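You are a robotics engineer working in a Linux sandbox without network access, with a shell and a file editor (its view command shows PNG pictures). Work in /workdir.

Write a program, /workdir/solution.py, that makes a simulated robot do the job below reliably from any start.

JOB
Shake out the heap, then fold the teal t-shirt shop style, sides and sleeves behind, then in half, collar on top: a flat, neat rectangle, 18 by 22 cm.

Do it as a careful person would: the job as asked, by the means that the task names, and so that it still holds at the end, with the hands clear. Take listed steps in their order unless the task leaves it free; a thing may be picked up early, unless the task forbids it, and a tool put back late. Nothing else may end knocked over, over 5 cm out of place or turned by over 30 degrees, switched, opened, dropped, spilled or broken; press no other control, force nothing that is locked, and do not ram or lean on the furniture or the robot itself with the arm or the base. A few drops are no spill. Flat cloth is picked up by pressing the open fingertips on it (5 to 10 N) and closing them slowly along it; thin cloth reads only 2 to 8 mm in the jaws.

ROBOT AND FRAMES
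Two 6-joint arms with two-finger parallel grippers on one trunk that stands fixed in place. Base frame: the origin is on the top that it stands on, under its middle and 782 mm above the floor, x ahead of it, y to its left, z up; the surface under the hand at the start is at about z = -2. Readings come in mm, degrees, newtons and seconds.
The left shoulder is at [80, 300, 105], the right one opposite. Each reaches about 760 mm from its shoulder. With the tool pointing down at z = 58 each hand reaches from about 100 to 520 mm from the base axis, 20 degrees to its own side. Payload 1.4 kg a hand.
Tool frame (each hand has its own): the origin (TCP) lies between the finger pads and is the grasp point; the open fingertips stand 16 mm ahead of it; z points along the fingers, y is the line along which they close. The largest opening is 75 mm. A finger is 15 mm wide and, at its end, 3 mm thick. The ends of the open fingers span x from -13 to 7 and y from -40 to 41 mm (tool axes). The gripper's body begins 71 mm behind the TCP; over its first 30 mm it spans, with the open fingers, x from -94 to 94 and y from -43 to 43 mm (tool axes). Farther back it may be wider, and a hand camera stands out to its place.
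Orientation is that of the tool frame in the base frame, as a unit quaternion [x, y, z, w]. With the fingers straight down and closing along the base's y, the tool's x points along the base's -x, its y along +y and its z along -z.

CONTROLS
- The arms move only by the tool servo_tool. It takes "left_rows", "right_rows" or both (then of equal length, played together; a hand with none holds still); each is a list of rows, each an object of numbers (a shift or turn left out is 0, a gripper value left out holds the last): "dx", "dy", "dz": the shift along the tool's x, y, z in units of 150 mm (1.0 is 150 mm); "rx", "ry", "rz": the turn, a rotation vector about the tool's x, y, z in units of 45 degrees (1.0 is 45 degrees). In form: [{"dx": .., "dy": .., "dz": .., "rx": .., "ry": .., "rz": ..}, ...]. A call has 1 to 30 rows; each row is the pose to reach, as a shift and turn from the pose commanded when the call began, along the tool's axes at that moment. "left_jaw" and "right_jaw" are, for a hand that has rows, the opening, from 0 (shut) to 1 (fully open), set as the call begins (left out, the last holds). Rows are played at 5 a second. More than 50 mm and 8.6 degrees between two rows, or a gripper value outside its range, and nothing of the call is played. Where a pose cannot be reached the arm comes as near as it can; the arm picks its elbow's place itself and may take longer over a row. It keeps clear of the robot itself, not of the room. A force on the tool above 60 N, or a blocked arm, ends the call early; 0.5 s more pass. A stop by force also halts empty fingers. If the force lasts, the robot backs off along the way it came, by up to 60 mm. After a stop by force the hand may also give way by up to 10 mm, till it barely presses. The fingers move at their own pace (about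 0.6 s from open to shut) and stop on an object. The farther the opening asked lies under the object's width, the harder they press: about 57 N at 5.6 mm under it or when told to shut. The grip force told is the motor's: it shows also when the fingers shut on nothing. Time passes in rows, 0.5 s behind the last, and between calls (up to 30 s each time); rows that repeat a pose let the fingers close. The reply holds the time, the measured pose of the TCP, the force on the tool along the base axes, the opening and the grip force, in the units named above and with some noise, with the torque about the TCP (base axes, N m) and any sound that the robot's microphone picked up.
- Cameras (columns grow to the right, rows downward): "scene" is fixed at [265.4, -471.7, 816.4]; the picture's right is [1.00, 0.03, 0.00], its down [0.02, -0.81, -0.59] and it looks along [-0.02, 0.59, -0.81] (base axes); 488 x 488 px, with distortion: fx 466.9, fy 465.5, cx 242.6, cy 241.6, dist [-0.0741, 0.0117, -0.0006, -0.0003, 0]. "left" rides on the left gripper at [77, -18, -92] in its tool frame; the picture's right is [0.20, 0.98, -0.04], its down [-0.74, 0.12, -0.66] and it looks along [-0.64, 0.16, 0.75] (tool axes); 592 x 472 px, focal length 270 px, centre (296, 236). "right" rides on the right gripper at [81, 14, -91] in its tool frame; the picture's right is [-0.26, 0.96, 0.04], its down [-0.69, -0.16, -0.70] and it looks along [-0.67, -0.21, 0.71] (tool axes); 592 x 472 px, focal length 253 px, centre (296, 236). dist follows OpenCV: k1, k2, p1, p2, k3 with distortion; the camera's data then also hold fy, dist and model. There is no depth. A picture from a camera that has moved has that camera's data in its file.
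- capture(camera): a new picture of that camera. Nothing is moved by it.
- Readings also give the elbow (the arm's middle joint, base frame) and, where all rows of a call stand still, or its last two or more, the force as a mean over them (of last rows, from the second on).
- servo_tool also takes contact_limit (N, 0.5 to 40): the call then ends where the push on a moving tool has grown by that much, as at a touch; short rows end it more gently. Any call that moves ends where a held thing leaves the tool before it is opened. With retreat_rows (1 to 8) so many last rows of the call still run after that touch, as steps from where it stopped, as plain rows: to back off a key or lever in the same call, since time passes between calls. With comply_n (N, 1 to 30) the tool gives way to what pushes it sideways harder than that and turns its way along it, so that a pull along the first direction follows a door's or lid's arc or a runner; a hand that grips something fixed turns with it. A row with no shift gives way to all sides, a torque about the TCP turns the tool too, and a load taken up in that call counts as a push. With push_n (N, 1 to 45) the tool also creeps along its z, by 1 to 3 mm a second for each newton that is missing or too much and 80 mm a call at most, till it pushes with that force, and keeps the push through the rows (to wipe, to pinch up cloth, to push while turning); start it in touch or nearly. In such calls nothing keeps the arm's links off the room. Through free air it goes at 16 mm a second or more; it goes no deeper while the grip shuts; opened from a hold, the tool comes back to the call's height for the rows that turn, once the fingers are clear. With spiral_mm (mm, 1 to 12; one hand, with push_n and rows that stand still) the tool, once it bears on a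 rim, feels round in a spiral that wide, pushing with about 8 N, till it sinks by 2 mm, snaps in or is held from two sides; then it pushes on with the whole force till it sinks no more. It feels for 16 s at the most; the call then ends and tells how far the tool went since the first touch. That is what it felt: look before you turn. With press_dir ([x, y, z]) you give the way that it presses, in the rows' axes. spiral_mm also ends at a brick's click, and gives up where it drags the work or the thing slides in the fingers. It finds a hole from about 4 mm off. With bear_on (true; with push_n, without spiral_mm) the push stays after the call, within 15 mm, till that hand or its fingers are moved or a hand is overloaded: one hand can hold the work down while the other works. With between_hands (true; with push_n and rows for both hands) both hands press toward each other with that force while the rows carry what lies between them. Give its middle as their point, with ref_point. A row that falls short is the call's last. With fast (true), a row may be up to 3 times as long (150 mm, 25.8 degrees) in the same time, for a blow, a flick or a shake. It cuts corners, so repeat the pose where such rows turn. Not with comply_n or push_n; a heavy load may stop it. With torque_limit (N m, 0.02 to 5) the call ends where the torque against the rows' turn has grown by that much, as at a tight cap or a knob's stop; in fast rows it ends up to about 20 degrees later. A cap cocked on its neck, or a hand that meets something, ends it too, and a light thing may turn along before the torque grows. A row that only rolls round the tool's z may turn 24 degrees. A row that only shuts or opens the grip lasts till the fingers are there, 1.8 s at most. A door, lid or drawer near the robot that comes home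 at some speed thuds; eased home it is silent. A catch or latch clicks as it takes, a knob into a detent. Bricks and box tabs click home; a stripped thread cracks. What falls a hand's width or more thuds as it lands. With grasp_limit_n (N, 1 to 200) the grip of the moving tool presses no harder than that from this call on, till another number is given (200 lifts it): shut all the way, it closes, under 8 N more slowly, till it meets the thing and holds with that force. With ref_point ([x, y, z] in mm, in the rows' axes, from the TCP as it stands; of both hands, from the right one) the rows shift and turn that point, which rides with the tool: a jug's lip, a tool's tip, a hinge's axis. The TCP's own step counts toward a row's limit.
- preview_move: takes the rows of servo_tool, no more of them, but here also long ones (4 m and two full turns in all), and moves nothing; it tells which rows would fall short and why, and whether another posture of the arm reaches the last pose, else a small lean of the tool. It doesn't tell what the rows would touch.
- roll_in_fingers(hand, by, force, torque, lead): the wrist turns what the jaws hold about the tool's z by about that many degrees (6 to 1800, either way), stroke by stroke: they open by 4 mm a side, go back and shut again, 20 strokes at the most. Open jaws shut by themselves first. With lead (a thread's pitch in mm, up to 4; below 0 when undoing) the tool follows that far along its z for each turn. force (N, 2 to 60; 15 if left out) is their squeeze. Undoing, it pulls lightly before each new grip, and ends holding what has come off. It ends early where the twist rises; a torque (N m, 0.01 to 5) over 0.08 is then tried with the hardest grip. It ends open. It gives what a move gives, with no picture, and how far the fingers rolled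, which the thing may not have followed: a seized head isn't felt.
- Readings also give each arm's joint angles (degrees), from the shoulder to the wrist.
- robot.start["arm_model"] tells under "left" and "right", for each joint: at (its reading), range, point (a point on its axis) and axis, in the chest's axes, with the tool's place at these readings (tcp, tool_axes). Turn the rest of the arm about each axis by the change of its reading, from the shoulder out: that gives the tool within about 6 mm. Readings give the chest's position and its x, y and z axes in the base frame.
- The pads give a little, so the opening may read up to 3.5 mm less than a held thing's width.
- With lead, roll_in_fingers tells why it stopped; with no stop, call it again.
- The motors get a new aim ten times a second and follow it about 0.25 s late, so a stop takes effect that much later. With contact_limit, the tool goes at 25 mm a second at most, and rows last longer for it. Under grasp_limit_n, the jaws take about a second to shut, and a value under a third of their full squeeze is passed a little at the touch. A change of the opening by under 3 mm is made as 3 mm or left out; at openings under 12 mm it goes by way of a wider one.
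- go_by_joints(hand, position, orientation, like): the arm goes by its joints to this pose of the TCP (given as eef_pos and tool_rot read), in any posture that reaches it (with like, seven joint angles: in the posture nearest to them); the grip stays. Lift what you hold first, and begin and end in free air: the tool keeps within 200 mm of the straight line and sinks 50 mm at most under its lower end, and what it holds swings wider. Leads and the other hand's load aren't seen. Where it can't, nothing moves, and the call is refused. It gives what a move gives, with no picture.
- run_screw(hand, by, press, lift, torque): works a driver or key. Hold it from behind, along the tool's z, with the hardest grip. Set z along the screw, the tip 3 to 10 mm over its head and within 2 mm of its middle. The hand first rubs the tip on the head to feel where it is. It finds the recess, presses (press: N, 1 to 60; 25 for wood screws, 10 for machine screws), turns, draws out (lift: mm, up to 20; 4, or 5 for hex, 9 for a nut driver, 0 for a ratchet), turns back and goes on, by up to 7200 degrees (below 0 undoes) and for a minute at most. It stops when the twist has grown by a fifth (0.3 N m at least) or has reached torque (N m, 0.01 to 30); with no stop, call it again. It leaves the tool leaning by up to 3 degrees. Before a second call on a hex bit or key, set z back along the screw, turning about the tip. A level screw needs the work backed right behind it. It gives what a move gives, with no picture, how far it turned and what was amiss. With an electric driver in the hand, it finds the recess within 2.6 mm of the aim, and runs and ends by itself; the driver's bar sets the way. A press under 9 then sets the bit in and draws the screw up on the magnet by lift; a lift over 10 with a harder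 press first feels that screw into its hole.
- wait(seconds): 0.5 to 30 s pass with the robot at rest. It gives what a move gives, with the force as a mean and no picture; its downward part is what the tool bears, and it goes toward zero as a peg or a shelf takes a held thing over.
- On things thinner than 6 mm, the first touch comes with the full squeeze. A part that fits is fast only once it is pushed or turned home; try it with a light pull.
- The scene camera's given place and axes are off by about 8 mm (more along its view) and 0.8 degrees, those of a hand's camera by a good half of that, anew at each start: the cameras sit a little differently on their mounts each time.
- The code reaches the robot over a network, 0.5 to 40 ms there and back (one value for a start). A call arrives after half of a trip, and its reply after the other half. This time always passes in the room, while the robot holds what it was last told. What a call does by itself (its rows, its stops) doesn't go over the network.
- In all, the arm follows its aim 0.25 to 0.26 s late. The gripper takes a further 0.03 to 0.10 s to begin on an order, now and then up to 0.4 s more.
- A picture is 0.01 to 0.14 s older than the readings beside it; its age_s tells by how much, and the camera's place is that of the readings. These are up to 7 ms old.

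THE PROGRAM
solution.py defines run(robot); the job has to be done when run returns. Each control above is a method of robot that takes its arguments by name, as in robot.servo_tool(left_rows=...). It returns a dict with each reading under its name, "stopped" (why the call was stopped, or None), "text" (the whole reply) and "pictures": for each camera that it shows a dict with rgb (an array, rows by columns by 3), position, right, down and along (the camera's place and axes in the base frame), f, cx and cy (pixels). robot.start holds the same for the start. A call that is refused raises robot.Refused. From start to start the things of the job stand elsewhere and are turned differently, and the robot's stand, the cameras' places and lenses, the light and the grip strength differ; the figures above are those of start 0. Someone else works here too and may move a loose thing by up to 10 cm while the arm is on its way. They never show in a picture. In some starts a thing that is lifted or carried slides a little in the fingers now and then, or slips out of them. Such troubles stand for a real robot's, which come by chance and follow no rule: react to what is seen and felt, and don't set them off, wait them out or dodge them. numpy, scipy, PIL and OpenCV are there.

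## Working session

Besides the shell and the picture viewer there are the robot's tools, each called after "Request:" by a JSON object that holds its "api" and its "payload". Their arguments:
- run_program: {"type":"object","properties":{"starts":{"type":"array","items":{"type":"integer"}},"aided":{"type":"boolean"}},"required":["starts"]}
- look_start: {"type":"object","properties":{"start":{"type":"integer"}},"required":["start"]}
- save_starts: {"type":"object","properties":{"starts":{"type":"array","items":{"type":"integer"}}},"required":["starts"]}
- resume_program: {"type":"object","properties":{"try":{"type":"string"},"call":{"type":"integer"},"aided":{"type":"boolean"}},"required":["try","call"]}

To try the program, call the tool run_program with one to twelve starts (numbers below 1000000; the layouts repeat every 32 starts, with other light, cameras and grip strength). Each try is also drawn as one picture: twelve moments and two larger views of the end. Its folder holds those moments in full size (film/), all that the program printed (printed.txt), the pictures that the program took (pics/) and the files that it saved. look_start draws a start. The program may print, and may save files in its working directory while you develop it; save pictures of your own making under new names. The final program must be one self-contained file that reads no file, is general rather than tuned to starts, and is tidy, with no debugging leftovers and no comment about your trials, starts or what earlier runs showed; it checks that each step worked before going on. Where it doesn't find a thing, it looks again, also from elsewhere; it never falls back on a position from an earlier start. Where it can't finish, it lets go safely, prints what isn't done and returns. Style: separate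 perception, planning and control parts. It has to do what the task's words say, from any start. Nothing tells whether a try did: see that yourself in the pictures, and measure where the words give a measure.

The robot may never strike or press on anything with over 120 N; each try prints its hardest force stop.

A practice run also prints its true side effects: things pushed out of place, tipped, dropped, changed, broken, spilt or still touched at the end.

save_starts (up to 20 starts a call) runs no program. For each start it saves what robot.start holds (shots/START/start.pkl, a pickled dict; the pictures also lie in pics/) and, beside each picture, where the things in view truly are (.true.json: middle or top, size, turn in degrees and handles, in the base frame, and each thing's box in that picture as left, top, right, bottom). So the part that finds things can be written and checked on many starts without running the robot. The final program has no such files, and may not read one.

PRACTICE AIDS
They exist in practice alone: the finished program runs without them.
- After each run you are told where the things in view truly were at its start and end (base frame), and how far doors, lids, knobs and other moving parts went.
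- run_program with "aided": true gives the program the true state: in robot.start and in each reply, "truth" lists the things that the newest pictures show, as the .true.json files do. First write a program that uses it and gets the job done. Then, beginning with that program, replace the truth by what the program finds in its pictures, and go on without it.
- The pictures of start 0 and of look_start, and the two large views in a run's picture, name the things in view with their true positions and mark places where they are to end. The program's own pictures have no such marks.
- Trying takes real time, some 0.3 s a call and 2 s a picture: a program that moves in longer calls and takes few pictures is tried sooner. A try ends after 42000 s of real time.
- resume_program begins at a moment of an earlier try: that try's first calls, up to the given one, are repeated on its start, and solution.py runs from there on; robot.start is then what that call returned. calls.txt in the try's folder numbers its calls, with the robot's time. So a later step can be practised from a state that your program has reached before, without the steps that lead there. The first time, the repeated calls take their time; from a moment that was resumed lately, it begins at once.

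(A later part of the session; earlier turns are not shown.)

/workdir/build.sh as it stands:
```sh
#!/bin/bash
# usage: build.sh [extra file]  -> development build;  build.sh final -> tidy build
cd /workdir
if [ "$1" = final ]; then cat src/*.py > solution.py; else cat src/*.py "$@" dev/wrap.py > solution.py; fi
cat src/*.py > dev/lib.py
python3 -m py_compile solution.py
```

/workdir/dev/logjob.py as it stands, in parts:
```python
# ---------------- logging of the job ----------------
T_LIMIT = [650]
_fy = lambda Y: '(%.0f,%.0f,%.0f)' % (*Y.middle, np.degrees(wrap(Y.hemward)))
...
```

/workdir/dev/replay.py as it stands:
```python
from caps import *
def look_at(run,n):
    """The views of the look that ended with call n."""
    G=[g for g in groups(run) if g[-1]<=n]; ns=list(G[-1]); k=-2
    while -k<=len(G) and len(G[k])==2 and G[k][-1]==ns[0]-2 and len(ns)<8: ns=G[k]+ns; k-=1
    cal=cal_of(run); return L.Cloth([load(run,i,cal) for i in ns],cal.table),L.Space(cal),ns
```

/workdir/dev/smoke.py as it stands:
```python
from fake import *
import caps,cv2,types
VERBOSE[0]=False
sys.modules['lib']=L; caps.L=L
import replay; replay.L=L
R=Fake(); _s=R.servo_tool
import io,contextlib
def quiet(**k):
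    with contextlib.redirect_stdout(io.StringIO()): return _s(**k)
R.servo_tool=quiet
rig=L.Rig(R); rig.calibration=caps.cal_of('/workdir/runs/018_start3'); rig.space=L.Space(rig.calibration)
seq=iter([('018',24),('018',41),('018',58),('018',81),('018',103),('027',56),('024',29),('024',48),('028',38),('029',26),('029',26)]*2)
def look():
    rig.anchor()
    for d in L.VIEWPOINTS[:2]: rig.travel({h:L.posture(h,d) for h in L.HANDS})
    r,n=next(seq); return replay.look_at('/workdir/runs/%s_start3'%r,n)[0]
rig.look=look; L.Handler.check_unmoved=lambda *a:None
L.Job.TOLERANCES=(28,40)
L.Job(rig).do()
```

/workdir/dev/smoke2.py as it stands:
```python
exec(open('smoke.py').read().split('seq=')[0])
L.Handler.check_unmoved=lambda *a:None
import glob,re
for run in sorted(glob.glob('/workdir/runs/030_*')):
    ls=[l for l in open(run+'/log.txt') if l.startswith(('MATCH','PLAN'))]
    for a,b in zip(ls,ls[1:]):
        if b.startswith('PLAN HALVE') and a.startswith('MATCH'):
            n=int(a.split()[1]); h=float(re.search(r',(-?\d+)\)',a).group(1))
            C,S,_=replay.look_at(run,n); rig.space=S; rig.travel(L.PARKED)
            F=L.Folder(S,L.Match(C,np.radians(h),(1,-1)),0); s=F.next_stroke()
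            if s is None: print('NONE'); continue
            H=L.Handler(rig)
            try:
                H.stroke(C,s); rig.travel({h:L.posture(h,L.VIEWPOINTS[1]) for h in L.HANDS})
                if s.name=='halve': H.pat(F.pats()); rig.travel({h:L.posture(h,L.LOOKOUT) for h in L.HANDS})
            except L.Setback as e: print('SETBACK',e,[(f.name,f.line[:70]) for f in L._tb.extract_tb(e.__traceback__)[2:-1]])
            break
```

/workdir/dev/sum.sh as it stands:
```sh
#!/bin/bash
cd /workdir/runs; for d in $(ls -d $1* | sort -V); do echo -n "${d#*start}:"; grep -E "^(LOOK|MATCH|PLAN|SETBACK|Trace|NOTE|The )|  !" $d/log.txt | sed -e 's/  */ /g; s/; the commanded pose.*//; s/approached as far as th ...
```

```bash
cd /workdir/dev && (time timeout 560 python3 simplan.py 1) 2>&1 | sed -e 's/([-0-9]*,[-0-9]*,/(/g' | tail -40
```

```text
0 D(20) shou<D(25) sid- sli(40) sid+ hal patr1 7s
1 U(-160) shou<D(35) sid+ sli(35) sid- hal patr1 8s
2 U(-160) shou<D(45) sid- sli(45) sid+ hal patr1 6s
3 U(-70) side>~D(-70) shou<D(50) sid- sid+ hal patr1 11s
4 U(-70) side<U(-110) hem>D(50) sid- sid+ hal patr1 11s
5 D(20) shou<D(25) sid- sli(40) sid+ hal patr1 7s
6 U(110) end FAIL
7 U(-160) hem>~D(30) sli(40) sid- sli(50) sid+ hal patr1 14s
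8 D(-70) shou<D(35) sid+ sli(50) sid- sli(55) hal patr1 9s
9 U(-70) side<D(-70) shou<D(20) sid+ sli(50) sid- hal patr1 13s
10 D(-160) side<D(-70) shou<D(20) sid+ sli(25) sid- hal patr1 12s
11 U(-160) shou<D(30) sid- sli(45) sid+ hal patr1 6s
12 U(-70) side<D(-70) shou<D(30) sid+ sli(65) sid- sli(55) hal patr1 13s
13 D(-70) shou<D(45) sid+ sid- hal patr1 5s
14 U(110) corn FAIL
15 U(20) shou<U(0) shou<U(0) side>~D(20) sli(35) sid- sli(45) sid+ hal patr1 21s
16 U(-70) side<U(-110) hem>D(50) sid- sid+ sli(55) hal patr1 11s
17 U(-160) shou<D(20) sli(20) sli(20) sid+ sli(20) sid- hal patr1 15s
18 U(20) shou<U(0) shou<U(0) side>~D(20) sid- sli(40) sid+ hal patr1 16s
19 U(-160) shou<D(55) sid- sid+ hal patr1 5s
20 D(110) shou<U(0) shou<U(0) shou<U(0) side>~D(10) sli(25) sid- sli(40) sid+ hal patr1 24s
21 U(-160) shou<D(25) sid+ sli(30) sid- hal patr1 8s
22 D(110) side>~D(25) sli(35) sid- sli(45) sid+ hal patr1 12s
23 D(-160) side<D(-70) shou<D(50) sid- sid+ hal patr1 9s
24 U(-160) shou<D(25) sid- sli(40) sid+ hal patr1 7s
25 U(20) shou<U(65) side<D(70) sid+ sli(50) sid- hal patr1 11s
26 D(110) shou>~D(85) sid- sid+ hal patr1 6s
27 U(-70) side<D(-70) shou<D(25) sid- sli(45) sid+ hal patr1 10s
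28 U(-160) shou<D(45) sid+ sid- hal patr1 5s
29 D(-160) side<D(-70) shou<D(25) sid- sli(45) sid+ hal patr1 11s
30 U(-70) side<D(-70) shou<D(20) sid+ sli(30) sid- hal patr1 12s
31 U(-160) shou<D(30) sid- sli(45) sid+ hal patr1 7s

real	2m44.115s
user	5m11.184s
sys	0m0.411s
```

```bash
cd /workdir/dev && rm -f log.txt; (time timeout 280 python3 smoke2.py) 2>&1 | tail -20; grep -v '^  #' log.txt | cut -c1-150 | tail -30; rm -f log.txt;  (time timeout 280 python3 smoke.py) 2>&1 | tail -8;  grep -v '^  #' log.txt | cut -c1-100 | tail -12
```

```text
PLAN PAT r(460,141 f48 l45)
MATCH 0 a0.52 c0.97 f8 D(339,-16,28) +- k0.994 [80.  92.1 90.9 87.7 80.4] [86.  89.1 89.3 88.2 84.9]
PLAN HALVE l(139,-48 f-115 l38) r(199,-172 f-9 l0) [432.9 112.8  18.    0. ] [505.8 -11.3  18.    0. ]
PLAN PAT r(442,103 f47 l45)
MATCH 0 a0.53 c0.98 f7 D(370,17,34) +- k1.001 [83.3 92.  93.1 91.6 89.5] [81.7 92.2 92.3 92.2 89.1]
PLAN HALVE l(169,-29 f-109 l30) r(261,-149 f12 l10) [447.6 164.7  18.    0. ] [529.   30.4  18.    0. ]
PLAN PAT r(463,145 f48 l45)
MATCH 0 a0.52 c0.96 f10 D(352,-49,24) +- k0.994 [87.5 93.2 91.3 89.2 79.3] [88.3 90.8 88.1 90.3 87.9]
PLAN HALVE l(143,-72 f-119 l30) r(218,-191 f2 l0) [465.8  81.4  18.    0. ] [508.8 -58.9  18.    0. ]
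PLAN PAT l(466,20 f-35 l45)
MATCH 0 a0.49 c0.94 f16 D(348,38,49) +- k0.983 [80.6 94.1 90.5 83.5 72.4] [93.6 85.3 85.4 92.4 88.8]
PLAN HALVE l(183,-81 f-64 l38) r(284,-140 f27 l10) [410.2 190.9  18.    0. ] [488.5  95.2  18.    0. ]
PLAN PAT r(408,181 f54 l45)
MATCH 0 a0.52 c0.97 f8 D(349,21,54) +- k0.991 [79.2 93.6 91.9 89.7 87.4] [88.  87.7 88.3 94.2 91.1]
PLAN HALVE l(181,-88 f-89 l38) r(286,-183 f17 l20) [374.3 179.8  18.    0. ] [502.4 106.4  18.    0. ]
PLAN PAT r(401,168 f54 l45)

real	0m9.214s
user	0m8.886s
sys	0m0.136s
PLAN PAT r(377,167 f56 l45)
LOOK 0 a0.27
NOTE packet 186x227 fill 0.93 front 1
The shirt is folded, 186 by 227 mm, with the collar on top.

real	0m16.631s
user	0m15.731s
sys	0m0.085sgrep: log.txt: No such file or directory
grep: log.txt: No such file or directory
```

```bash
cd /workdir && sed -i 's/T_LIMIT = \[650\]/T_LIMIT = [700]/' dev/logjob.py && ./build.sh dev/logjob.py
```

```text
(no output)
```

Request:
{"api": "run_program", "payload": {"starts": [128,131,132,134,136,137,141,145,148,152,153,155], "aided": true}}

```text
start 128: the program ran to its end; ended at 707 s after 473 calls; force stops 0; side effects: none; picture: runs/035_start128/film.png
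truly, at the start (base frame, mm): teal t-shirt middle [277.0, 259.0, 21.0], its own corners (two of the hem, then the upper outer ends) [[252.0, 240.0, -1.0], [235.0, 181.0, -1.0], [240.0, 177.0, 15.0], [284.0, 305.0, -1.0]], the middle of its top edge [174.0, 226.0, 2.0], 23% lying open; green napkin middle [525.0, -191.0, -2.0], its own corners [[655.0, -331.0, -2.0], [666.0, -71.0, -2.0], [404.0, -56.0, -2.0], [392.0, -316.0, -2.0]], 100% lying open; bean bowl middle [726.0, 133.0, 23.0], turned 103.0 degrees; wind-up lantern middle [793.0, -297.0, 73.0], turned 144.0 degrees; lemon half middle [746.0, -131.0, 14.0], turned 91.0 degrees
truly, at the end (base frame, mm): teal t-shirt middle [326.0, 20.0, 3.0], its own corners (two of the hem, then the upper outer ends) [[497.0, 229.0, 7.0], [579.0, -63.0, 1.0], [281.0, -142.0, -1.0], [164.0, 159.0, 8.0]], the middle of its top edge [143.0, -40.0, -1.0], 89% lying open; green napkin middle [524.0, -191.0, -2.0], its own corners [[655.0, -331.0, -2.0], [665.0, -71.0, -2.0], [402.0, -57.0, -2.0], [392.0, -317.0, -1.0]], 100% lying open; lantern crank middle [764.0, -276.0, 184.0], turned to 0.0 degrees (shut 0.0, open 360.0); bean bowl middle [726.0, 133.0, 23.0], turned 103.0 degrees
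truly, parts that move: coffee mill crank turns from 0 (shut) to 360 (open) degrees: 0 at the start, 0 to 0 on the way, 0 at the end; lantern crank turns from 0 (shut) to 360 (open) degrees: 0 at the start, 0 to 0 on the way, 0 at the end; coffee mill drawer slides from 0 (shut) to 75 (open) mm: 0 at the start, 0 to 0 on the way, 0 at the end; lantern switch turns from 0 (shut) to 60 (open) degrees: 0 at the start, 0 to 0 on the way, 0 at the end
ne 1782, in _
    if _STATE.get('t', 0) > T_LIMIT[0] and not _STATE.get('stroke'): old(self); print('LOOK', _STATE['n']); raise SystemError('time')
                                                                                                            ^^^^^^^^^^^^^^^^^^^^^^^^^
SystemError: time

start 131: the program ran to its end; ended at 630 s after 446 calls; force stops 0; side effects: none; picture: runs/035_start131/film.png
truly, at the start (base frame, mm): teal t-shirt middle [401.0, 243.0, 26.0], its own corners (two of the hem, then the upper outer ends) [[421.0, 250.0, 1.0], [451.0, 286.0, 28.0], [434.0, 326.0, 0.0], [367.0, 203.0, 0.0]], the middle of its top edge [345.0, 316.0, 5.0], 20% lying open; green napkin middle [671.0, -177.0, -1.0], its own corners [[808.0, -311.0, -1.0], [807.0, -51.0, 0.0], [544.0, -48.0, -1.0], [545.0, -309.0, 0.0]], 100% lying open
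truly, at the end (base frame, mm): teal t-shirt middle [402.0, 157.0, 14.0], its own corners (two of the hem, then the upper outer ends) [[383.0, 246.0, 8.0], [427.0, 223.0, 15.0], [381.0, 192.0, 13.0], [334.0, 208.0, 12.0]], the middle of its top edge [413.0, 171.0, 28.0], 25% lying open; green napkin middle [671.0, -177.0, -1.0], its own corners [[808.0, -311.0, -1.0], [807.0, -51.0, 0.0], [544.0, -48.0, -1.0], [545.0, -309.0, 0.0]], 100% lying open
truly, parts that move: lantern crank turns from 0 (shut) to 360 (open) degrees: 0 at the start, 0 to 0 on the way, 0 at the end; lantern switch turns from 0 (shut) to 60 (open) degrees: 0 at the start, 0 to 0 on the way, 0 at the end; coffee mill crank turns from 0 (shut) to 360 (open) degrees: 0 at the start, 0 to 0 on the way, 0 at the end

start 132: the program ran to its end; ended at 647 s after 460 calls; force stops 0; side effects: none; picture: runs/035_start132/film.png
truly, at the start (base frame, mm): teal t-shirt middle [359.0, 353.0, 28.0], its own corners (two of the hem, then the upper outer ends) [[377.0, 428.0, -1.0], [373.0, 396.0, 11.0], [285.0, 428.0, -1.0], [441.0, 324.0, -1.0]], the middle of its top edge [259.0, 316.0, 2.0], 19% lying open; green napkin middle [644.0, -104.0, -2.0], its own corners [[793.0, -224.0, -2.0], [767.0, 35.0, -1.0], [505.0, 13.0, -2.0], [531.0, -246.0, -1.0]], 100% lying open; bean bowl middle [722.0, 194.0, 23.0], turned 152.0 degrees
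truly, at the end (base frame, mm): teal t-shirt middle [369.0, 130.0, 11.0], its own corners (two of the hem, then the upper outer ends) [[396.0, 226.0, 17.0], [441.0, 192.0, 13.0], [362.0, 141.0, 19.0], [372.0, 110.0, 15.0]], the middle of its top edge [407.0, 168.0, 33.0], 26% lying open; green napkin middle [644.0, -104.0, -2.0], its own corners [[793.0, -224.0, -2.0], [767.0, 35.0, -1.0], [505.0, 12.0, -2.0], [531.0, -246.0, -1.0]], 100% lying open; bean bowl middle [722.0, 194.0, 23.0], turned 152.0 degrees
truly, parts that move: coffee mill crank turns from 0 (shut) to 360 (open) degrees: -0 at the start, -0 to -0 on the way, -0 at the end; coffee mill drawer slides from 0 (shut) to 75 (open) mm: 0 at the start, 0 to 0 on the way, 0 at the end; lantern crank turns from 0 (shut) to 360 (open) degrees: 0 at the start, 0 to 0 on the way, 0 at the end

start 134: the program ran to its end; ended at 729 s after 498 calls; force stops 0; side effects: none; picture: runs/035_start134/film.png
truly, at the start (base frame, mm): teal t-shirt middle [214.0, 314.0, 20.0], its own corners (two of the hem, then the upper outer ends) [[226.0, 295.0, -5.0], [264.0, 343.0, -5.0], [290.0, 379.0, -4.0], [190.0, 230.0, -5.0]], the middle of its top edge [317.0, 319.0, -4.0], 24% lying open; green napkin middle [523.0, -138.0, -6.0], its own corners [[668.0, -263.0, -6.0], [651.0, -4.0, -6.0], [388.0, -17.0, -6.0], [405.0, -277.0, -6.0]], 100% lying open; bean bowl middle [649.0, 182.0, 19.0], turned 117.0 degrees; lantern switch middle [767.0, -152.0, 26.0], turned to 0.0 degrees (shut 0.0, open 60.0); lantern crank middle [802.0, -223.0, 180.0], turned to 0.0 degrees (shut 0.0, open 360.0); lemon half middle [741.0, -49.0, 10.0], turned 141.0 degrees; wind-up lantern middle [823.0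, -194.0, 69.0], turned -126.0 degrees
truly, at the end (base frame, mm): teal t-shirt middle [316.0, 49.0, 1.0], its own corners (two of the hem, then the upper outer ends) [[467.0, 260.0, 5.0], [562.0, 8.0, 14.0], [317.0, -187.0, -3.0], [175.0, 103.0, -5.0]], the middle of its top edge [148.0, -17.0, -4.0], 83% lying open; green napkin middle [479.0, -140.0, -6.0], its own corners [[622.0, -267.0, -6.0], [606.0, -7.0, -6.0], [344.0, -19.0, -6.0], [359.0, -278.0, -5.0]], 100% lying open; bean bowl middle [649.0, 182.0, 19.0], turned 117.0 degrees; lantern crank middle [802.0, -223.0, 180.0], turned to 0.0 degrees (shut 0.0, open 360.0); coffee mill crank middle [838.0, 194.0, 192.0], turned to 0.0 degrees (shut 0.0, open 360.0)
truly, parts that move: lantern switch turns from 0 (shut) to 60 (open) degrees: 0 at the start, 0 to 0 on the way, 0 at the end; lantern crank turns from 0 (shut) to 360 (open) degrees: 0 at the start, 0 to 0 on the way, 0 at the end; coffee mill crank turns from 0 (shut) to 360 (open) degrees: 0 at the start, 0 to 0 on the way, 0 at the end; coffee mill drawer slides from 0 (shut) to 75 (open) mm: 0 at the start, 0 to 0 on the way, 0 at the end
ne 1782, in _
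    if _STATE.get('t', 0) > T_LIMIT[0] and not _STATE.get('stroke'): old(self); print('LOOK', _STATE['n']); raise SystemError('time')
                                                                                                            ^^^^^^^^^^^^^^^^^^^^^^^^^
SystemError: time

start 136: the program ran to its end; ended at 711 s after 498 calls; force stops 0; side effects: none; picture: runs/035_start136/film.png
truly, at the start (base frame, mm): teal t-shirt middle [385.0, 277.0, 22.0], its own corners (two of the hem, then the upper outer ends) [[495.0, 326.0, 0.0], [437.0, 364.0, 10.0], [433.0, 339.0, -1.0], [363.0, 170.0, -1.0]], the middle of its top edge [311.0, 351.0, 7.0], 23% lying open; green napkin middle [593.0, -224.0, -1.0], its own corners [[719.0, -368.0, -1.0], [737.0, -108.0, -1.0], [475.0, -86.0, -1.0], [457.0, -346.0, -1.0]], 100% lying open; lantern switch middle [796.0, -279.0, 30.0], turned to 0.0 degrees (shut 0.0, open 60.0); wind-up lantern middle [809.0, -348.0, 73.0], turned -170.0 degrees; bean bowl middle [736.0, 49.0, 24.0], turned 72.0 degrees
truly, at the end (base frame, mm): teal t-shirt middle [284.0, 119.0, 17.0], its own corners (two of the hem, then the upper outer ends) [[351.0, 99.0, 0.0], [204.0, -6.0, 0.0], [294.0, -57.0, 0.0], [310.0, 102.0, 32.0]], the middle of its top edge [408.0, 137.0, 0.0], 39% lying open; green napkin middle [593.0, -224.0, -1.0], its own corners [[719.0, -368.0, -1.0], [737.0, -108.0, -1.0], [475.0, -86.0, -1.0], [457.0, -346.0, -1.0]], 100% lying open; lantern crank middle [773.0, -354.0, 185.0], turned to 0.0 degrees (shut 0.0, open 360.0)
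truly, parts that move: lantern switch turns from 0 (shut) to 60 (open) degrees: 0 at the start, 0 to 0 on the way, 0 at the end; lantern crank turns from 0 (shut) to 360 (open) degrees: 0 at the start, 0 to 0 on the way, 0 at the end; coffee mill crank turns from 0 (shut) to 360 (open) degrees: 0 at the start, 0 to 0 on the way, 0 at the end
ne 1782, in _
    if _STATE.get('t', 0) > T_LIMIT[0] and not _STATE.get('stroke'): old(self); print('LOOK', _STATE['n']); raise SystemError('time')
                                                                                                            ^^^^^^^^^^^^^^^^^^^^^^^^^
SystemError: time

start 137: the program ran to its end; ended at 717 s after 532 calls; force stops 0; side effects: none; picture: runs/035_start137/film.png
truly, at the start (base frame, mm): teal t-shirt middle [332.0, 241.0, 27.0], its own corners (two of the hem, then the upper outer ends) [[389.0, 195.0, -3.0], [362.0, 229.0, -4.0], [299.0, 266.0, -4.0], [419.0, 223.0, -3.0]], the middle of its top edge [343.0, 362.0, -3.0], 20% lying open; green napkin middle [476.0, -303.0, -4.0], its own corners [[594.0, -453.0, -4.0], [625.0, -194.0, -4.0], [364.0, -160.0, -4.0], [334.0, -418.0, -4.0]], 100% lying open; lemon half middle [709.0, -255.0, 11.0], turned 47.0 degrees; bean bowl middle [682.0, 70.0, 21.0], turned 54.0 degrees; lantern switch middle [768.0, -407.0, 27.0], turned to 0.0 degrees (shut 0.0, open 60.0); wind-up lantern middle [765.0, -477.0, 70.0], turned 177.0 degrees
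truly, at the end (base frame, mm): teal t-shirt middle [306.0, 62.0, 2.0], its own corners (two of the hem, then the upper outer ends) [[272.0, 315.0, 20.0], [524.0, 191.0, 9.0], [381.0, -19.0, -1.0], [90.0, 75.0, -4.0]], the middle of its top edge [222.0, -117.0, -3.0], 85% lying open; green napkin middle [476.0, -303.0, -4.0], its own corners [[594.0, -453.0, -4.0], [625.0, -194.0, -4.0], [364.0, -160.0, -4.0], [334.0, -418.0, -4.0]], 100% lying open
truly, parts that move: lantern switch turns from 0 (shut) to 60 (open) degrees: 0 at the start, 0 to 0 on the way, 0 at the end; coffee mill crank turns from 0 (shut) to 360 (open) degrees: 0 at the start, 0 to 0 on the way, 0 at the end; lantern crank turns from 0 (shut) to 360 (open) degrees: 0 at the start, 0 to 0 on the way, 0 at the end; coffee mill drawer slides from 0 (shut) to 75 (open) mm: 0 at the start, 0 to 0 on the way, 0 at the end
ne 1782, in _
    if _STATE.get('t', 0) > T_LIMIT[0] and not _STATE.get('stroke'): old(self); print('LOOK', _STATE['n']); raise SystemError('time')
                                                                                                            ^^^^^^^^^^^^^^^^^^^^^^^^^
SystemError: time

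start 141: the program ran to its end; ended at 708 s after 486 calls; force stops 0; side effects: none; picture: runs/035_start141/film.png
truly, at the start (base frame, mm): teal t-shirt middle [444.0, 301.0, 18.0], its own corners (two of the hem, then the upper outer ends) [[459.0, 311.0, -8.0], [412.0, 357.0, -8.0], [380.0, 383.0, 0.0], [521.0, 332.0, 5.0]], the middle of its top edge [485.0, 375.0, -6.0], 22% lying open; green napkin middle [673.0, -181.0, -9.0], its own corners [[810.0, -315.0, -9.0], [808.0, -54.0, -9.0], [545.0, -52.0, -9.0], [547.0, -312.0, -9.0]], 100% lying open
truly, at the end (base frame, mm): teal t-shirt middle [316.0, 63.0, 0.0], its own corners (two of the hem, then the upper outer ends) [[566.0, -29.0, 5.0], [464.0, 251.0, -3.0], [231.0, 139.0, -7.0], [243.0, -169.0, -3.0]], the middle of its top edge [150.0, 73.0, -6.0], 77% lying open; green napkin middle [673.0, -181.0, -9.0], its own corners [[810.0, -315.0, -9.0], [808.0, -54.0, -8.0], [546.0, -52.0, -9.0], [547.0, -312.0, -8.0]], 100% lying open
truly, parts that move: coffee mill crank turns from 0 (shut) to 360 (open) degrees: 0 at the start, 0 to 0 on the way, 0 at the end; lantern switch turns from 0 (shut) to 60 (open) degrees: 0 at the start, 0 to 0 on the way, 0 at the end
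ne 1782, in _
    if _STATE.get('t', 0) > T_LIMIT[0] and not _STATE.get('stroke'): old(self); print('LOOK', _STATE['n']); raise SystemError('time')
                                                                                                            ^^^^^^^^^^^^^^^^^^^^^^^^^
SystemError: time

start 145: the program ran to its end; ended at 660 s after 458 calls; force stops 0; side effects: none; picture: runs/035_start145/film.png
truly, at the start (base frame, mm): teal t-shirt middle [259.0, 299.0, 20.0], its own corners (two of the hem, then the upper outer ends) [[288.0, 362.0, 9.0], [217.0, 342.0, -7.0], [157.0, 276.0, -7.0], [305.0, 383.0, -7.0]], the middle of its top edge [244.0, 206.0, 4.0], 20% lying open; green napkin middle [474.0, -249.0, -7.0], its own corners [[603.0, -390.0, -7.0], [617.0, -130.0, -7.0], [354.0, -113.0, -7.0], [340.0, -372.0, -7.0]], 100% lying open; bean bowl middle [644.0, 130.0, 18.0], turned 130.0 degrees; lemon half middle [693.0, -180.0, 8.0], turned 55.0 degrees; lantern switch middle [788.0, -356.0, 24.0], turned to 0.0 degrees (shut 0.0, open 60.0); wind-up lantern middle [781.0, -426.0, 67.0], turned 174.0 degrees; near right chair middle [500.0, 264.0, -261.0], turned -2.0 degrees
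truly, at the end (base frame, mm): teal t-shirt middle [441.0, 34.0, 6.0], its own corners (two of the hem, then the upper outer ends) [[521.0, 114.0, 0.0], [530.0, 60.0, 12.0], [433.0, 41.0, 5.0], [443.0, -9.0, 1.0]], the middle of its top edge [529.0, 96.0, 0.0], 26% lying open; green napkin middle [430.0, -253.0, -7.0], its own corners [[571.0, -383.0, -7.0], [561.0, -122.0, -7.0], [298.0, -129.0, -7.0], [308.0, -389.0, -7.0]], 100% lying open; bean bowl middle [654.0, 142.0, 18.0], turned 127.0 degrees; lantern crank middle [746.0, -423.0, 178.0], turned to 0.0 degrees (shut 0.0, open 360.0); lemon half middle [693.0, -180.0, 8.0], turned 55.0 degrees
truly, parts that move: lantern switch turns from 0 (shut) to 60 (open) degrees: 0 at the start, 0 to 0 on the way, 0 at the end; coffee mill crank turns from 0 (shut) to 360 (open) degrees: 0 at the start, 0 to 0 on the way, 0 at the end; lantern crank turns from 0 (shut) to 360 (open) degrees: 0 at the start, 0 to 0 on the way, 0 at the end; coffee mill drawer slides from 0 (shut) to 75 (open) mm: 0 at the start, 0 to 0 on the way, 0 at the end

start 148: the program ran to its end; ended at 344 s after 272 calls; force stops 0; side effects: none; picture: runs/035_start148/film.png
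truly, at the start (base frame, mm): teal t-shirt middle [268.0, 221.0, 24.0], its own corners (two of the hem, then the upper outer ends) [[260.0, 213.0, 1.0], [325.0, 221.0, 1.0], [346.0, 191.0, 1.0], [180.0, 214.0, 1.0]], the middle of its top edge [340.0, 149.0, 8.0], 25% lying open; green napkin middle [495.0, -265.0, 0.0], its own corners [[621.0, -408.0, 0.0], [639.0, -148.0, 0.0], [377.0, -127.0, 0.0], [359.0, -387.0, 0.0]], 100% lying open; lantern crank middle [747.0, -362.0, 186.0], turned to 0.0 degrees (shut 0.0, open 360.0); lemon half middle [730.0, -199.0, 16.0], turned 102.0 degrees; wind-up lantern middle [782.0, -369.0, 75.0], turned 169.0 degrees; lantern switch middle [796.0, -300.0, 32.0], turned to 0.0 degrees (shut 0.0, open 60.0); bean bowl middle [681.0, -3.0, 25.0], turned 139.0 degrees; near right chair middle [527.0, 248.0, -253.0], turned -3.0 degrees
truly, at the end (base frame, mm): teal t-shirt middle [436.0, 40.0, 12.0], its own corners (two of the hem, then the upper outer ends) [[531.0, 94.0, 9.0], [535.0, 39.0, 15.0], [493.0, 1.0, 9.0], [367.0, 98.0, 9.0]], the middle of its top edge [524.0, 94.0, 14.0], 26% lying open; green napkin middle [495.0, -265.0, 0.0], its own corners [[621.0, -408.0, 0.0], [639.0, -148.0, 0.0], [377.0, -127.0, 0.0], [359.0, -387.0, 0.0]], 100% lying open; lantern crank middle [747.0, -362.0, 186.0], turned to 0.0 degrees (shut 0.0, open 360.0); lemon half middle [730.0, -199.0, 16.0], turned 102.0 degrees; bean bowl middle [681.0, -3.0, 25.0], turned 139.0 degrees
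truly, parts that move: lantern crank turns from 0 (shut) to 360 (open) degrees: 0 at the start, 0 to 0 on the way, 0 at the end; lantern switch turns from 0 (shut) to 60 (open) degrees: 0 at the start, 0 to 0 on the way, 0 at the end; coffee mill crank turns from 0 (shut) to 360 (open) degrees: -0 at the start, -0 to -0 on the way, -0 at the end; coffee mill drawer slides from 0 (shut) to 75 (open) mm: 0 at the start, 0 to 0 on the way, 0 at the end

start 152: the program ran to its end; ended at 323 s after 235 calls; force stops 0; side effects: none; picture: runs/035_start152/film.png
truly, at the start (base frame, mm): teal t-shirt middle [314.0, 300.0, 27.0], its own corners (two of the hem, then the upper outer ends) [[298.0, 325.0, -3.0], [284.0, 273.0, -3.0], [275.0, 246.0, 5.0], [299.0, 383.0, -2.0]], the middle of its top edge [245.0, 246.0, -2.0], 20% lying open; green napkin middle [521.0, -211.0, -3.0], its own corners [[643.0, -359.0, -3.0], [668.0, -100.0, -3.0], [407.0, -71.0, -3.0], [382.0, -329.0, -3.0]], 100% lying open; bean bowl middle [744.0, 93.0, 22.0], turned 34.0 degrees; wind-up lantern middle [834.0, -350.0, 71.0], turned 154.0 degrees; near right chair middle [568.0, 300.0, -257.0], turned -5.0 degrees
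truly, at the end (base frame, mm): teal t-shirt middle [453.0, 37.0, 9.0], its own corners (two of the hem, then the upper outer ends) [[533.0, 95.0, 10.0], [554.0, 40.0, 4.0], [513.0, -23.0, 3.0], [389.0, 98.0, 25.0]], the middle of its top edge [552.0, 81.0, 3.0], 26% lying open; green napkin middle [521.0, -211.0, -3.0], its own corners [[643.0, -359.0, -3.0], [668.0, -100.0, -3.0], [407.0, -70.0, -3.0], [382.0, -329.0, -3.0]], 100% lying open; lantern crank middle [802.0, -334.0, 183.0], turned to 0.0 degrees (shut 0.0, open 360.0)
truly, parts that move: lantern crank turns from 0 (shut) to 360 (open) degrees: 0 at the start, 0 to 0 on the way, 0 at the end; coffee mill crank turns from 0 (shut) to 360 (open) degrees: 0 at the start, 0 to 0 on the way, 0 at the end; coffee mill drawer slides from 0 (shut) to 75 (open) mm: 0 at the start, 0 to 0 on the way, 0 at the end; lantern switch turns from 0 (shut) to 60 (open) degrees: 0 at the start, 0 to 0 on the way, 0 at the end

start 153: the program ran to its end; ended at 728 s after 525 calls; force stops 0; side effects: none; picture: runs/035_start153/film.png
truly, at the start (base frame, mm): teal t-shirt middle [279.0, 362.0, 25.0], its own corners (two of the hem, then the upper outer ends) [[296.0, 411.0, 0.0], [235.0, 341.0, 0.0], [176.0, 346.0, -1.0], [361.0, 427.0, -1.0]], the middle of its top edge [299.0, 244.0, 0.0], 23% lying open; green napkin middle [600.0, -128.0, -1.0], its own corners [[743.0, -255.0, -1.0], [729.0, 5.0, -1.0], [466.0, -7.0, -1.0], [480.0, -266.0, -1.0]], 100% lying open; bean bowl middle [777.0, 175.0, 24.0], turned 65.0 degrees; lantern crank middle [811.0, -194.0, 185.0], turned to 0.0 degrees (shut 0.0, open 360.0)
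truly, at the end (base frame, mm): teal t-shirt middle [310.0, 64.0, 17.0], its own corners (two of the hem, then the upper outer ends) [[312.0, 218.0, 9.0], [452.0, -3.0, 7.0], [165.0, -62.0, 1.0], [344.0, 245.0, 12.0]], the middle of its top edge [298.0, 18.0, 38.0], 33% lying open; green napkin middle [600.0, -128.0, -1.0], its own corners [[743.0, -255.0, -1.0], [728.0, 5.0, -1.0], [466.0, -7.0, -1.0], [480.0, -266.0, -1.0]], 100% lying open; lantern crank middle [811.0, -194.0, 185.0], turned to 0.0 degrees (shut 0.0, open 360.0)
truly, parts that move: lantern crank turns from 0 (shut) to 360 (open) degrees: 0 at the start, 0 to 0 on the way, 0 at the end; coffee mill crank turns from 0 (shut) to 360 (open) degrees: -0 at the start, -0 to -0 on the way, -0 at the end; lantern switch turns from 0 (shut) to 60 (open) degrees: 0 at the start, 0 to 0 on the way, 0 at the end
ne 1782, in _
    if _STATE.get('t', 0) > T_LIMIT[0] and not _STATE.get('stroke'): old(self); print('LOOK', _STATE['n']); raise SystemError('time')
                                                                                                            ^^^^^^^^^^^^^^^^^^^^^^^^^
SystemError: time

start 155: the program ran to its end; ended at 514 s after 347 calls; force stops 0; side effects: none; picture: runs/035_start155/film.png
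truly, at the start (base frame, mm): teal t-shirt middle [326.0, 278.0, 19.0], its own corners (two of the hem, then the upper outer ends) [[344.0, 271.0, -8.0], [382.0, 327.0, -8.0], [390.0, 338.0, 16.0], [304.0, 216.0, -8.0]], the middle of its top edge [407.0, 296.0, 6.0], 23% lying open; green napkin middle [521.0, -209.0, -8.0], its own corners [[638.0, -360.0, -8.0], [672.0, -102.0, -8.0], [412.0, -64.0, -8.0], [378.0, -322.0, -8.0]], 100% lying open; lantern switch middle [715.0, -366.0, 23.0], turned to 0.0 degrees (shut 0.0, open 60.0); wind-up lantern middle [738.0, -432.0, 66.0], turned -161.0 degrees; lemon half middle [741.0, -161.0, 7.0], turned 106.0 degrees; bean bowl middle [733.0, 117.0, 17.0], turned 82.0 degrees
truly, at the end (base frame, mm): teal t-shirt middle [421.0, 62.0, 6.0], its own corners (two of the hem, then the upper outer ends) [[510.0, 137.0, 27.0], [532.0, 82.0, 19.0], [394.0, 79.0, 10.0], [384.0, 110.0, 2.0]], the middle of its top edge [486.0, 41.0, 33.0], 28% lying open; green napkin middle [524.0, -213.0, -8.0], its own corners [[636.0, -368.0, -8.0], [679.0, -111.0, -8.0], [420.0, -64.0, -8.0], [377.0, -321.0, -8.0]], 100% lying open; lantern crank middle [704.0, -444.0, 177.0], turned to 0.0 degrees (shut 0.0, open 360.0); lantern switch middle [715.0, -366.0, 23.0], turned to 0.0 degrees (shut 0.0, open 60.0); bean bowl middle [733.0, 117.0, 17.0], turned 82.0 degrees
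truly, parts that move: lantern switch turns from 0 (shut) to 60 (open) degrees: 0 at the start, 0 to 0 on the way, 0 at the end; lantern crank turns from 0 (shut) to 360 (open) degrees: 0 at the start, 0 to 0 on the way, 0 at the end; coffee mill crank turns from 0 (shut) to 360 (open) degrees: 0 at the start, 0 to 0 on the way, 0 at the end; coffee mill drawer slides from 0 (shut) to 75 (open) mm: 0 at the start, 0 to 0 on the way, 0 at the end
```

```bash
cd /workdir && dev/sum.sh 035; cat dev/zoom.py
```

```text
128: #24[.24] heap #41[.31] end #59[.45] corn<(-155) #83[f170s0 D] side<(105) #106[f12 U] hem>(15) #134[.57] corn<(-160) #157[f69s31 D] shou<(25) #180[f70s39 D] hem>(20) #204[f29s2 D] shou<(25) | ! left hand out of reach, : row 17 (row 17: the arm would meet the robot's body; short by 4.0 mm an| |a move ended early carry_out/spread/follow/play| #231[f11s11 D][f11] SIDE- #252[f15] SLIDE #265[f16] SIDE+ #281[f13] HALVE #299 PAT #308 |NOTE packet 200x201 fill 0.93 front 1| #314[.22] heap #331[.28] end #349[.29] ends<(-145) #377[.55] corn<(-155) #402[f63 U] hem<(-165) #424[f65s52 D] shou<(25) #448[f66s42 D] hem>(20) #473 |Traceback (most recent call last):| t707.1 w5887
131: #24[.20] heap #41[.25] end #59[.26] ends<(165) #84[f150 U] shou<(55) #107[f33s35 D] shou<(55) #130[f10s20 D] hem>(55) #156[f8s10 D][f8] SIDE- #173[f14] SIDE+ #189 #195[.46] heap #212[.21] end #235[.28] ends<(170) #262[f134 U] shou<(70) #283[f20 U] side>(65) #307[f80s77 D] shou<(55) #330[f20s85 D] side>(65) #354[f73s89 D] side<(70) #375[f10s11 D][f10] SIDE+ #391[f10] SLIDE #404[f9] SIDE- #421[f11] HALVE #437 PAT #446 |NOTE packet 189x207 fill 0.93 front 1| |The shirt is folded, 189 by 207 mm, with the collar on top.| t629.9 w5163
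132: #27[.20] heap #44[.23] end #61[.34] ends<(155) #87[.48] corn<(-155) #115[f115 U] side<(70) #139[f92s41 D] shou<(55) #162[f96s52 D] hem>(50) #186[f8s0 D][f8] SIDE- #202[f9] SIDE+ #218[f8] HALVE #235 PAT #244 |NOTE packet 189x196 fill 0.96 front 1| #250[.25] heap #267[.29] end #285[.29] ends<(155) #309[.58] corn<(-155) #333[f28 U] shou<(65) #354[f30 U] side<(70) #379[f20s17 D] shou<(55) #404[f13s14 D][f13] SIDE- #421[f10] SIDE+ #436[f11] HALVE #451 PAT #460 |NOTE packet 195x205 fill 0.96 front 1| |The shirt is folded, 195 by 205 mm, with the collar on top.| t647.2 w5842
134: #27[.24] heap |the way is not clear carry_out/pinch/press/travel/passage| #40[.24] heap |the way is not clear carry_out/pinch/press/travel/passage| #53[.24] heap #70[.34] end #87[.41] ends<(-140) #113[.58] corn<(-160) #135[f82 U] hem>(30) #159[.55] corn<(-155) | ! left hand out of reach, : row 2 (row 2: the arm would meet the robot's body; short by 10.0 mm and| |a move ended early carry_out/pinch/press/move/follow/play| | ! left hand out of reach, : row 1 (row 1: the arm would meet the robot's body; short by 11.0 mm and| #177[.55] corn<(-155) | ! left hand out of reach, : row 3 (row 3: the arm would meet the robot's body; short by 6.0 mm and | |a move ended early carry_out/pinch/press/move/follow/play| | ! left hand out of reach, : row 1 (row 1: the arm would meet the robot's body; short by 11.0 mm and| #195[.55] corn<(-155) #218[f57 U] shou<(35) #240[f18s20 D] hem>(25) #264[f8s13 D][f8] SIDE+ #279[f10] SIDE- #294[f16] HALVE #309 PAT #318 |NOTE packet 197x208 fill 0.95 front 1| #324[.27] heap #341[.20] end #358[.23] ends<(-140) #389[.48] corn<(155) #411[f21s0 D] side<(105) #434[f10 U] hem>(25) #456[f85s44 D] shou<(45) #478[f36s64 D] side<(25) #498 |Traceback (most recent call last):| t729.3 w6132
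136: #27[.24] heap #48[.49] corn<(-170) #83[.58] corn<(-160) #108[f51 U] side<(-70) #131[f78s92 D] shou<(35) #155[f59s24 D] shou<(35) #177[f78s36 D] side<(70) #200[f6s0 D][f6] SIDE+ #221[f8] SLIDE #237[f6] SIDE- #257[f14] HALVE #278 PAT #290 |NOTE packet 207x212 fill 0.92 front 1| #299[.28] heap #317[.27] end #336[.40] ends<(145) #363[.50] corn<(-180) #387[f80s132 D] shou<(35) #414[f7s16 D][f7] SIDE+ #431[f8] SIDE- #449[f12] HALVE #465 PAT #474 |NOTE packet 204x215 fill 0.94 front 1| #480[.25] heap #498 |Traceback (most recent call last):| t710.4 w5943
137: #24[.20] heap #44[.31] end #66[.36] ends<(155) #89[f118 U] side>(-65) #114[f91s45 D] hem<(-165) #140[f8s0 D] shou<(0) #163[f10 U] shou<(0) #184[f6 U] hem<(-165) #208[f6s0 D] side<(-70) #232[f21s0 D] shou<(20) #262[f7s0 D][f7] SIDE+ #280[f13] SLIDE #296[f14] SIDE- #317[f13] HALVE #338 PAT #350 |NOTE packet 199x227 fill 0.91 front 1| #359[.24] heap #381[.36] end #402[.41] ends<(155) #427[.58] corn<(-160) #450[f17 U] hem>(20) #475[f54s36 D] shou<(65) #502[f82s39 D] shou<(65) #532 |Traceback (most recent call last):| t717.0 w5511
141: #27[.24] heap #44[.28] end #65[.34] ends<(160) #90[.36] corn<(-160) #115[.61] corn<(-160) #138[f70s0 D] side<(70) #159[f48s2 D] shou<(55) #188[f10s0 D][f10] SIDE- #208[f14] SIDE+ #224[f16] #230[.52] corn<(-180) #253[.57] corn<(-160) #280[f55 U] shou<(55) #302[f61s25 D] hem>(55) #329[f6s0 D][f6] SIDE- #347[f9] SIDE+ #365[f13] HALVE #383 PAT #392 |NOTE packet 187x195 fill 0.94 front 1| #398[.24] heap #416[.26] end #435[.32] ends<(150) #459[.66] corn<(-155) #486 |Traceback (most recent call last):| t708.4 w6182
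145: #24[.19] heap #41[.36] end #58[.33] ends<(175) #83[.62] corn<(-155) #105[f67 U] hem<(-160) #129[f20s0 D] side<(-70) #154[f72s3 D] shou<(15) #178[f10s8 D][f10] SIDE- #196[f12] SLIDE #210[f10] SIDE+ #226[f11] SLIDE #239[f13] HALVE #256 PAT #265 |NOTE packet 195x196 fill 0.94 front 1| #271[.25] heap #288[.25] end #305[.40] end #322[.45] corn<(-155) #343[f47s17 D] side<(-70) #362[f86s6 D] shou<(15) #385[f6s0 D][f6] SIDE- #403[f7] SLIDE #416[f7] SIDE+ #433[f8] HALVE #449 PAT #458 |NOTE packet 184x220 fill 0.93 front 1| |The shirt is folded, 184 by 220 mm, with the collar on top.| t659.6 w5126
148: #27[.27] heap #50[.32] end #67[.32] ends<(170) #93[.54] corn<(-160) #124[f52s56 D] side<(-70) #147[f32s0 D] shou<(15) #174[f10s27 D] hem>(20) #202[f8s7 D][f8] SIDE+ #220[f8] SIDE- #238[f7] HALVE |the way is not clear stroke/pinch/press/move/follow| #248[f7] HALVE #263 PAT #272 |NOTE packet 189x209 fill 0.95 front 1| |The shirt is folded, 189 by 209 mm, with the collar on top.| t344.3 w2728
152: #27[.21] heap #44[.33] end #63[.36] ends<(110) #84[.52] corn<(-160) #108[f53s51 D] shou<(25) #131[f39s14 D] shou<(25) #150[f31s18 D] hem>(25) #176[f4s9 D][f4] SIDE+ #193[f12] SIDE- #211[f8] HALVE #226 PAT #235 |NOTE packet 185x210 fill 0.97 front 1| |The shirt is folded, 185 by 210 mm, with the collar on top.| t323.2 w2877
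153: #27[.24] heap #44[.38] end #62[.34] ends<(150) #85[f118s185 D] hem>(45) #109[f10s27 D] shou<(40) #130[f6s15 D][f6] SIDE- #147[f6] SLIDE #160[f7] SIDE+ #177[f15] HALVE |the cloth is not in the fingers stroke/pinch/check_held| #195[f17] #201[.48] heap #218[.24] end #235[.35] ends<(150) #259[.56] corn<(-155) #284[f46s37 D] side<(-70) #307[f104s24 D] shou<(40) #329[f6s22 D] shou<(40) #348[f19s56 D] hem>(45) #373[f7s10 D][f7] SIDE+ #391[f10] SLIDE #404[f8] SIDE- #421[f6] HALVE #445 PAT #460 |NOTE packet 172x195 fill 0.92 front 0| #472[.21] heap #489[.36] end #507[.33] ends<(150) #525 |Traceback (most recent call last):| t728.0 w5679
155: #24[.23] heap #41[.31] end #59[.30] ends<(-150) #83[.57] corn<(-155) #104[f84s76 D] hem>(30) #127[f57s37 D] shou<(25) #151[f24s20 D] shou<(25) #171[f22s22 D] hem>(25) #194[f44s48 D] shou<(25) #214[f9s19 D] hem>(25) #238[f76s34 D] shou<(25) #261[f48s23 D] hem>(25) #286[f8s0 D][f8] SIDE- #304[f16] SIDE+ #322[f19] HALVE #338 PAT #347 |NOTE packet 194x217 fill 0.92 front 1| |The shirt is folded, 194 by 217 mm, with the collar on top.| t514.3 w4138
# zoom.py cols w run:n,n|all|-2+ : close merged views, centred on the cloth
from replay import *
cols=int(sys.argv[1]); w=int(sys.argv[2]); ims=[]; half=int(os.environ.get('H',260))
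for a in sys.argv[3:]:
    pat,items=a.split(':')
    for run in sorted(glob.glob('/workdir/runs/'+pat),key=lambda r:(r.split('start')[0],int(r.split('start')[1]))):
        N=[int(l.split()[1]) for l in open(run+'/log.txt') if l.startswith('LOOK')]
        for n in (N if items=='all' else N[int(items[:-1]):] if items.endswith('+') else [int(i) if int(i)>0 else N[int(i)] for i in items.split(',')]):
            C,S,ns=look_at(run,n); g=np.linspace(half,-half,w); X,Y=np.meshgrid(C.middle[0]+g,C.middle[1]+g,indexing='ij'); acc=0; W=0
            for v in C.views:
                p,d=v.project(np.dstack([X,Y,0*X+S.table+8])); p[d<1]=-9
                f=cv2.remap(np.dstack([v.rgb,v.free]),p.astype(np.float32),None,cv2.INTER_CUBIC)
                k=(f[...,3]>250)*(1e-6 if v.camera=='scene' else 1)*(300/(200+np.hypot(X-v.place[0],Y-v.place[1])))**30; acc=acc+f[...,:3]*k[...,None]; W=W+k
            im=(acc/np.maximum(W,1e-40)[...,None]).astype(np.uint8); t=C.views[0].truth
            P=lambda p:tuple(int((half-(p[i]-C.middle[i]))*w/2/half) for i in (1,0))
            if t:
                for p,c in zip(t['own_corners']+[t['neck']],[(255,0,0),(255,0,0),(255,255,0),(255,255,0),(255,0,255)]): cv2.circle(im,P(p),3,c,1)
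            (_,wh,_)=cv2.minAreaRect(C.outline.astype(np.float32))
            ims.append(label(im,run.split('start')[-1]+' #%d %dx%d fill %.2f'%(n,min(wh),max(wh),C.area/wh[0]/wh[1])+(' h%d'%(t['top_z']-S.table) if t else '')))
sheet(ims,cols)
```

```bash
cd /workdir/dev && H=170 python3 zoom.py 5 320 '035_start128:308' '035_start131:446' '035_start132:244,460' '035_start134:318' '035_start136:290,474' '035_start137:350' '035_start141:392' '035_start145:265,458' '035_start148:272' '035_start152:235' '035_start153:460' '035_start155:347'
```

```text
(no output)
```

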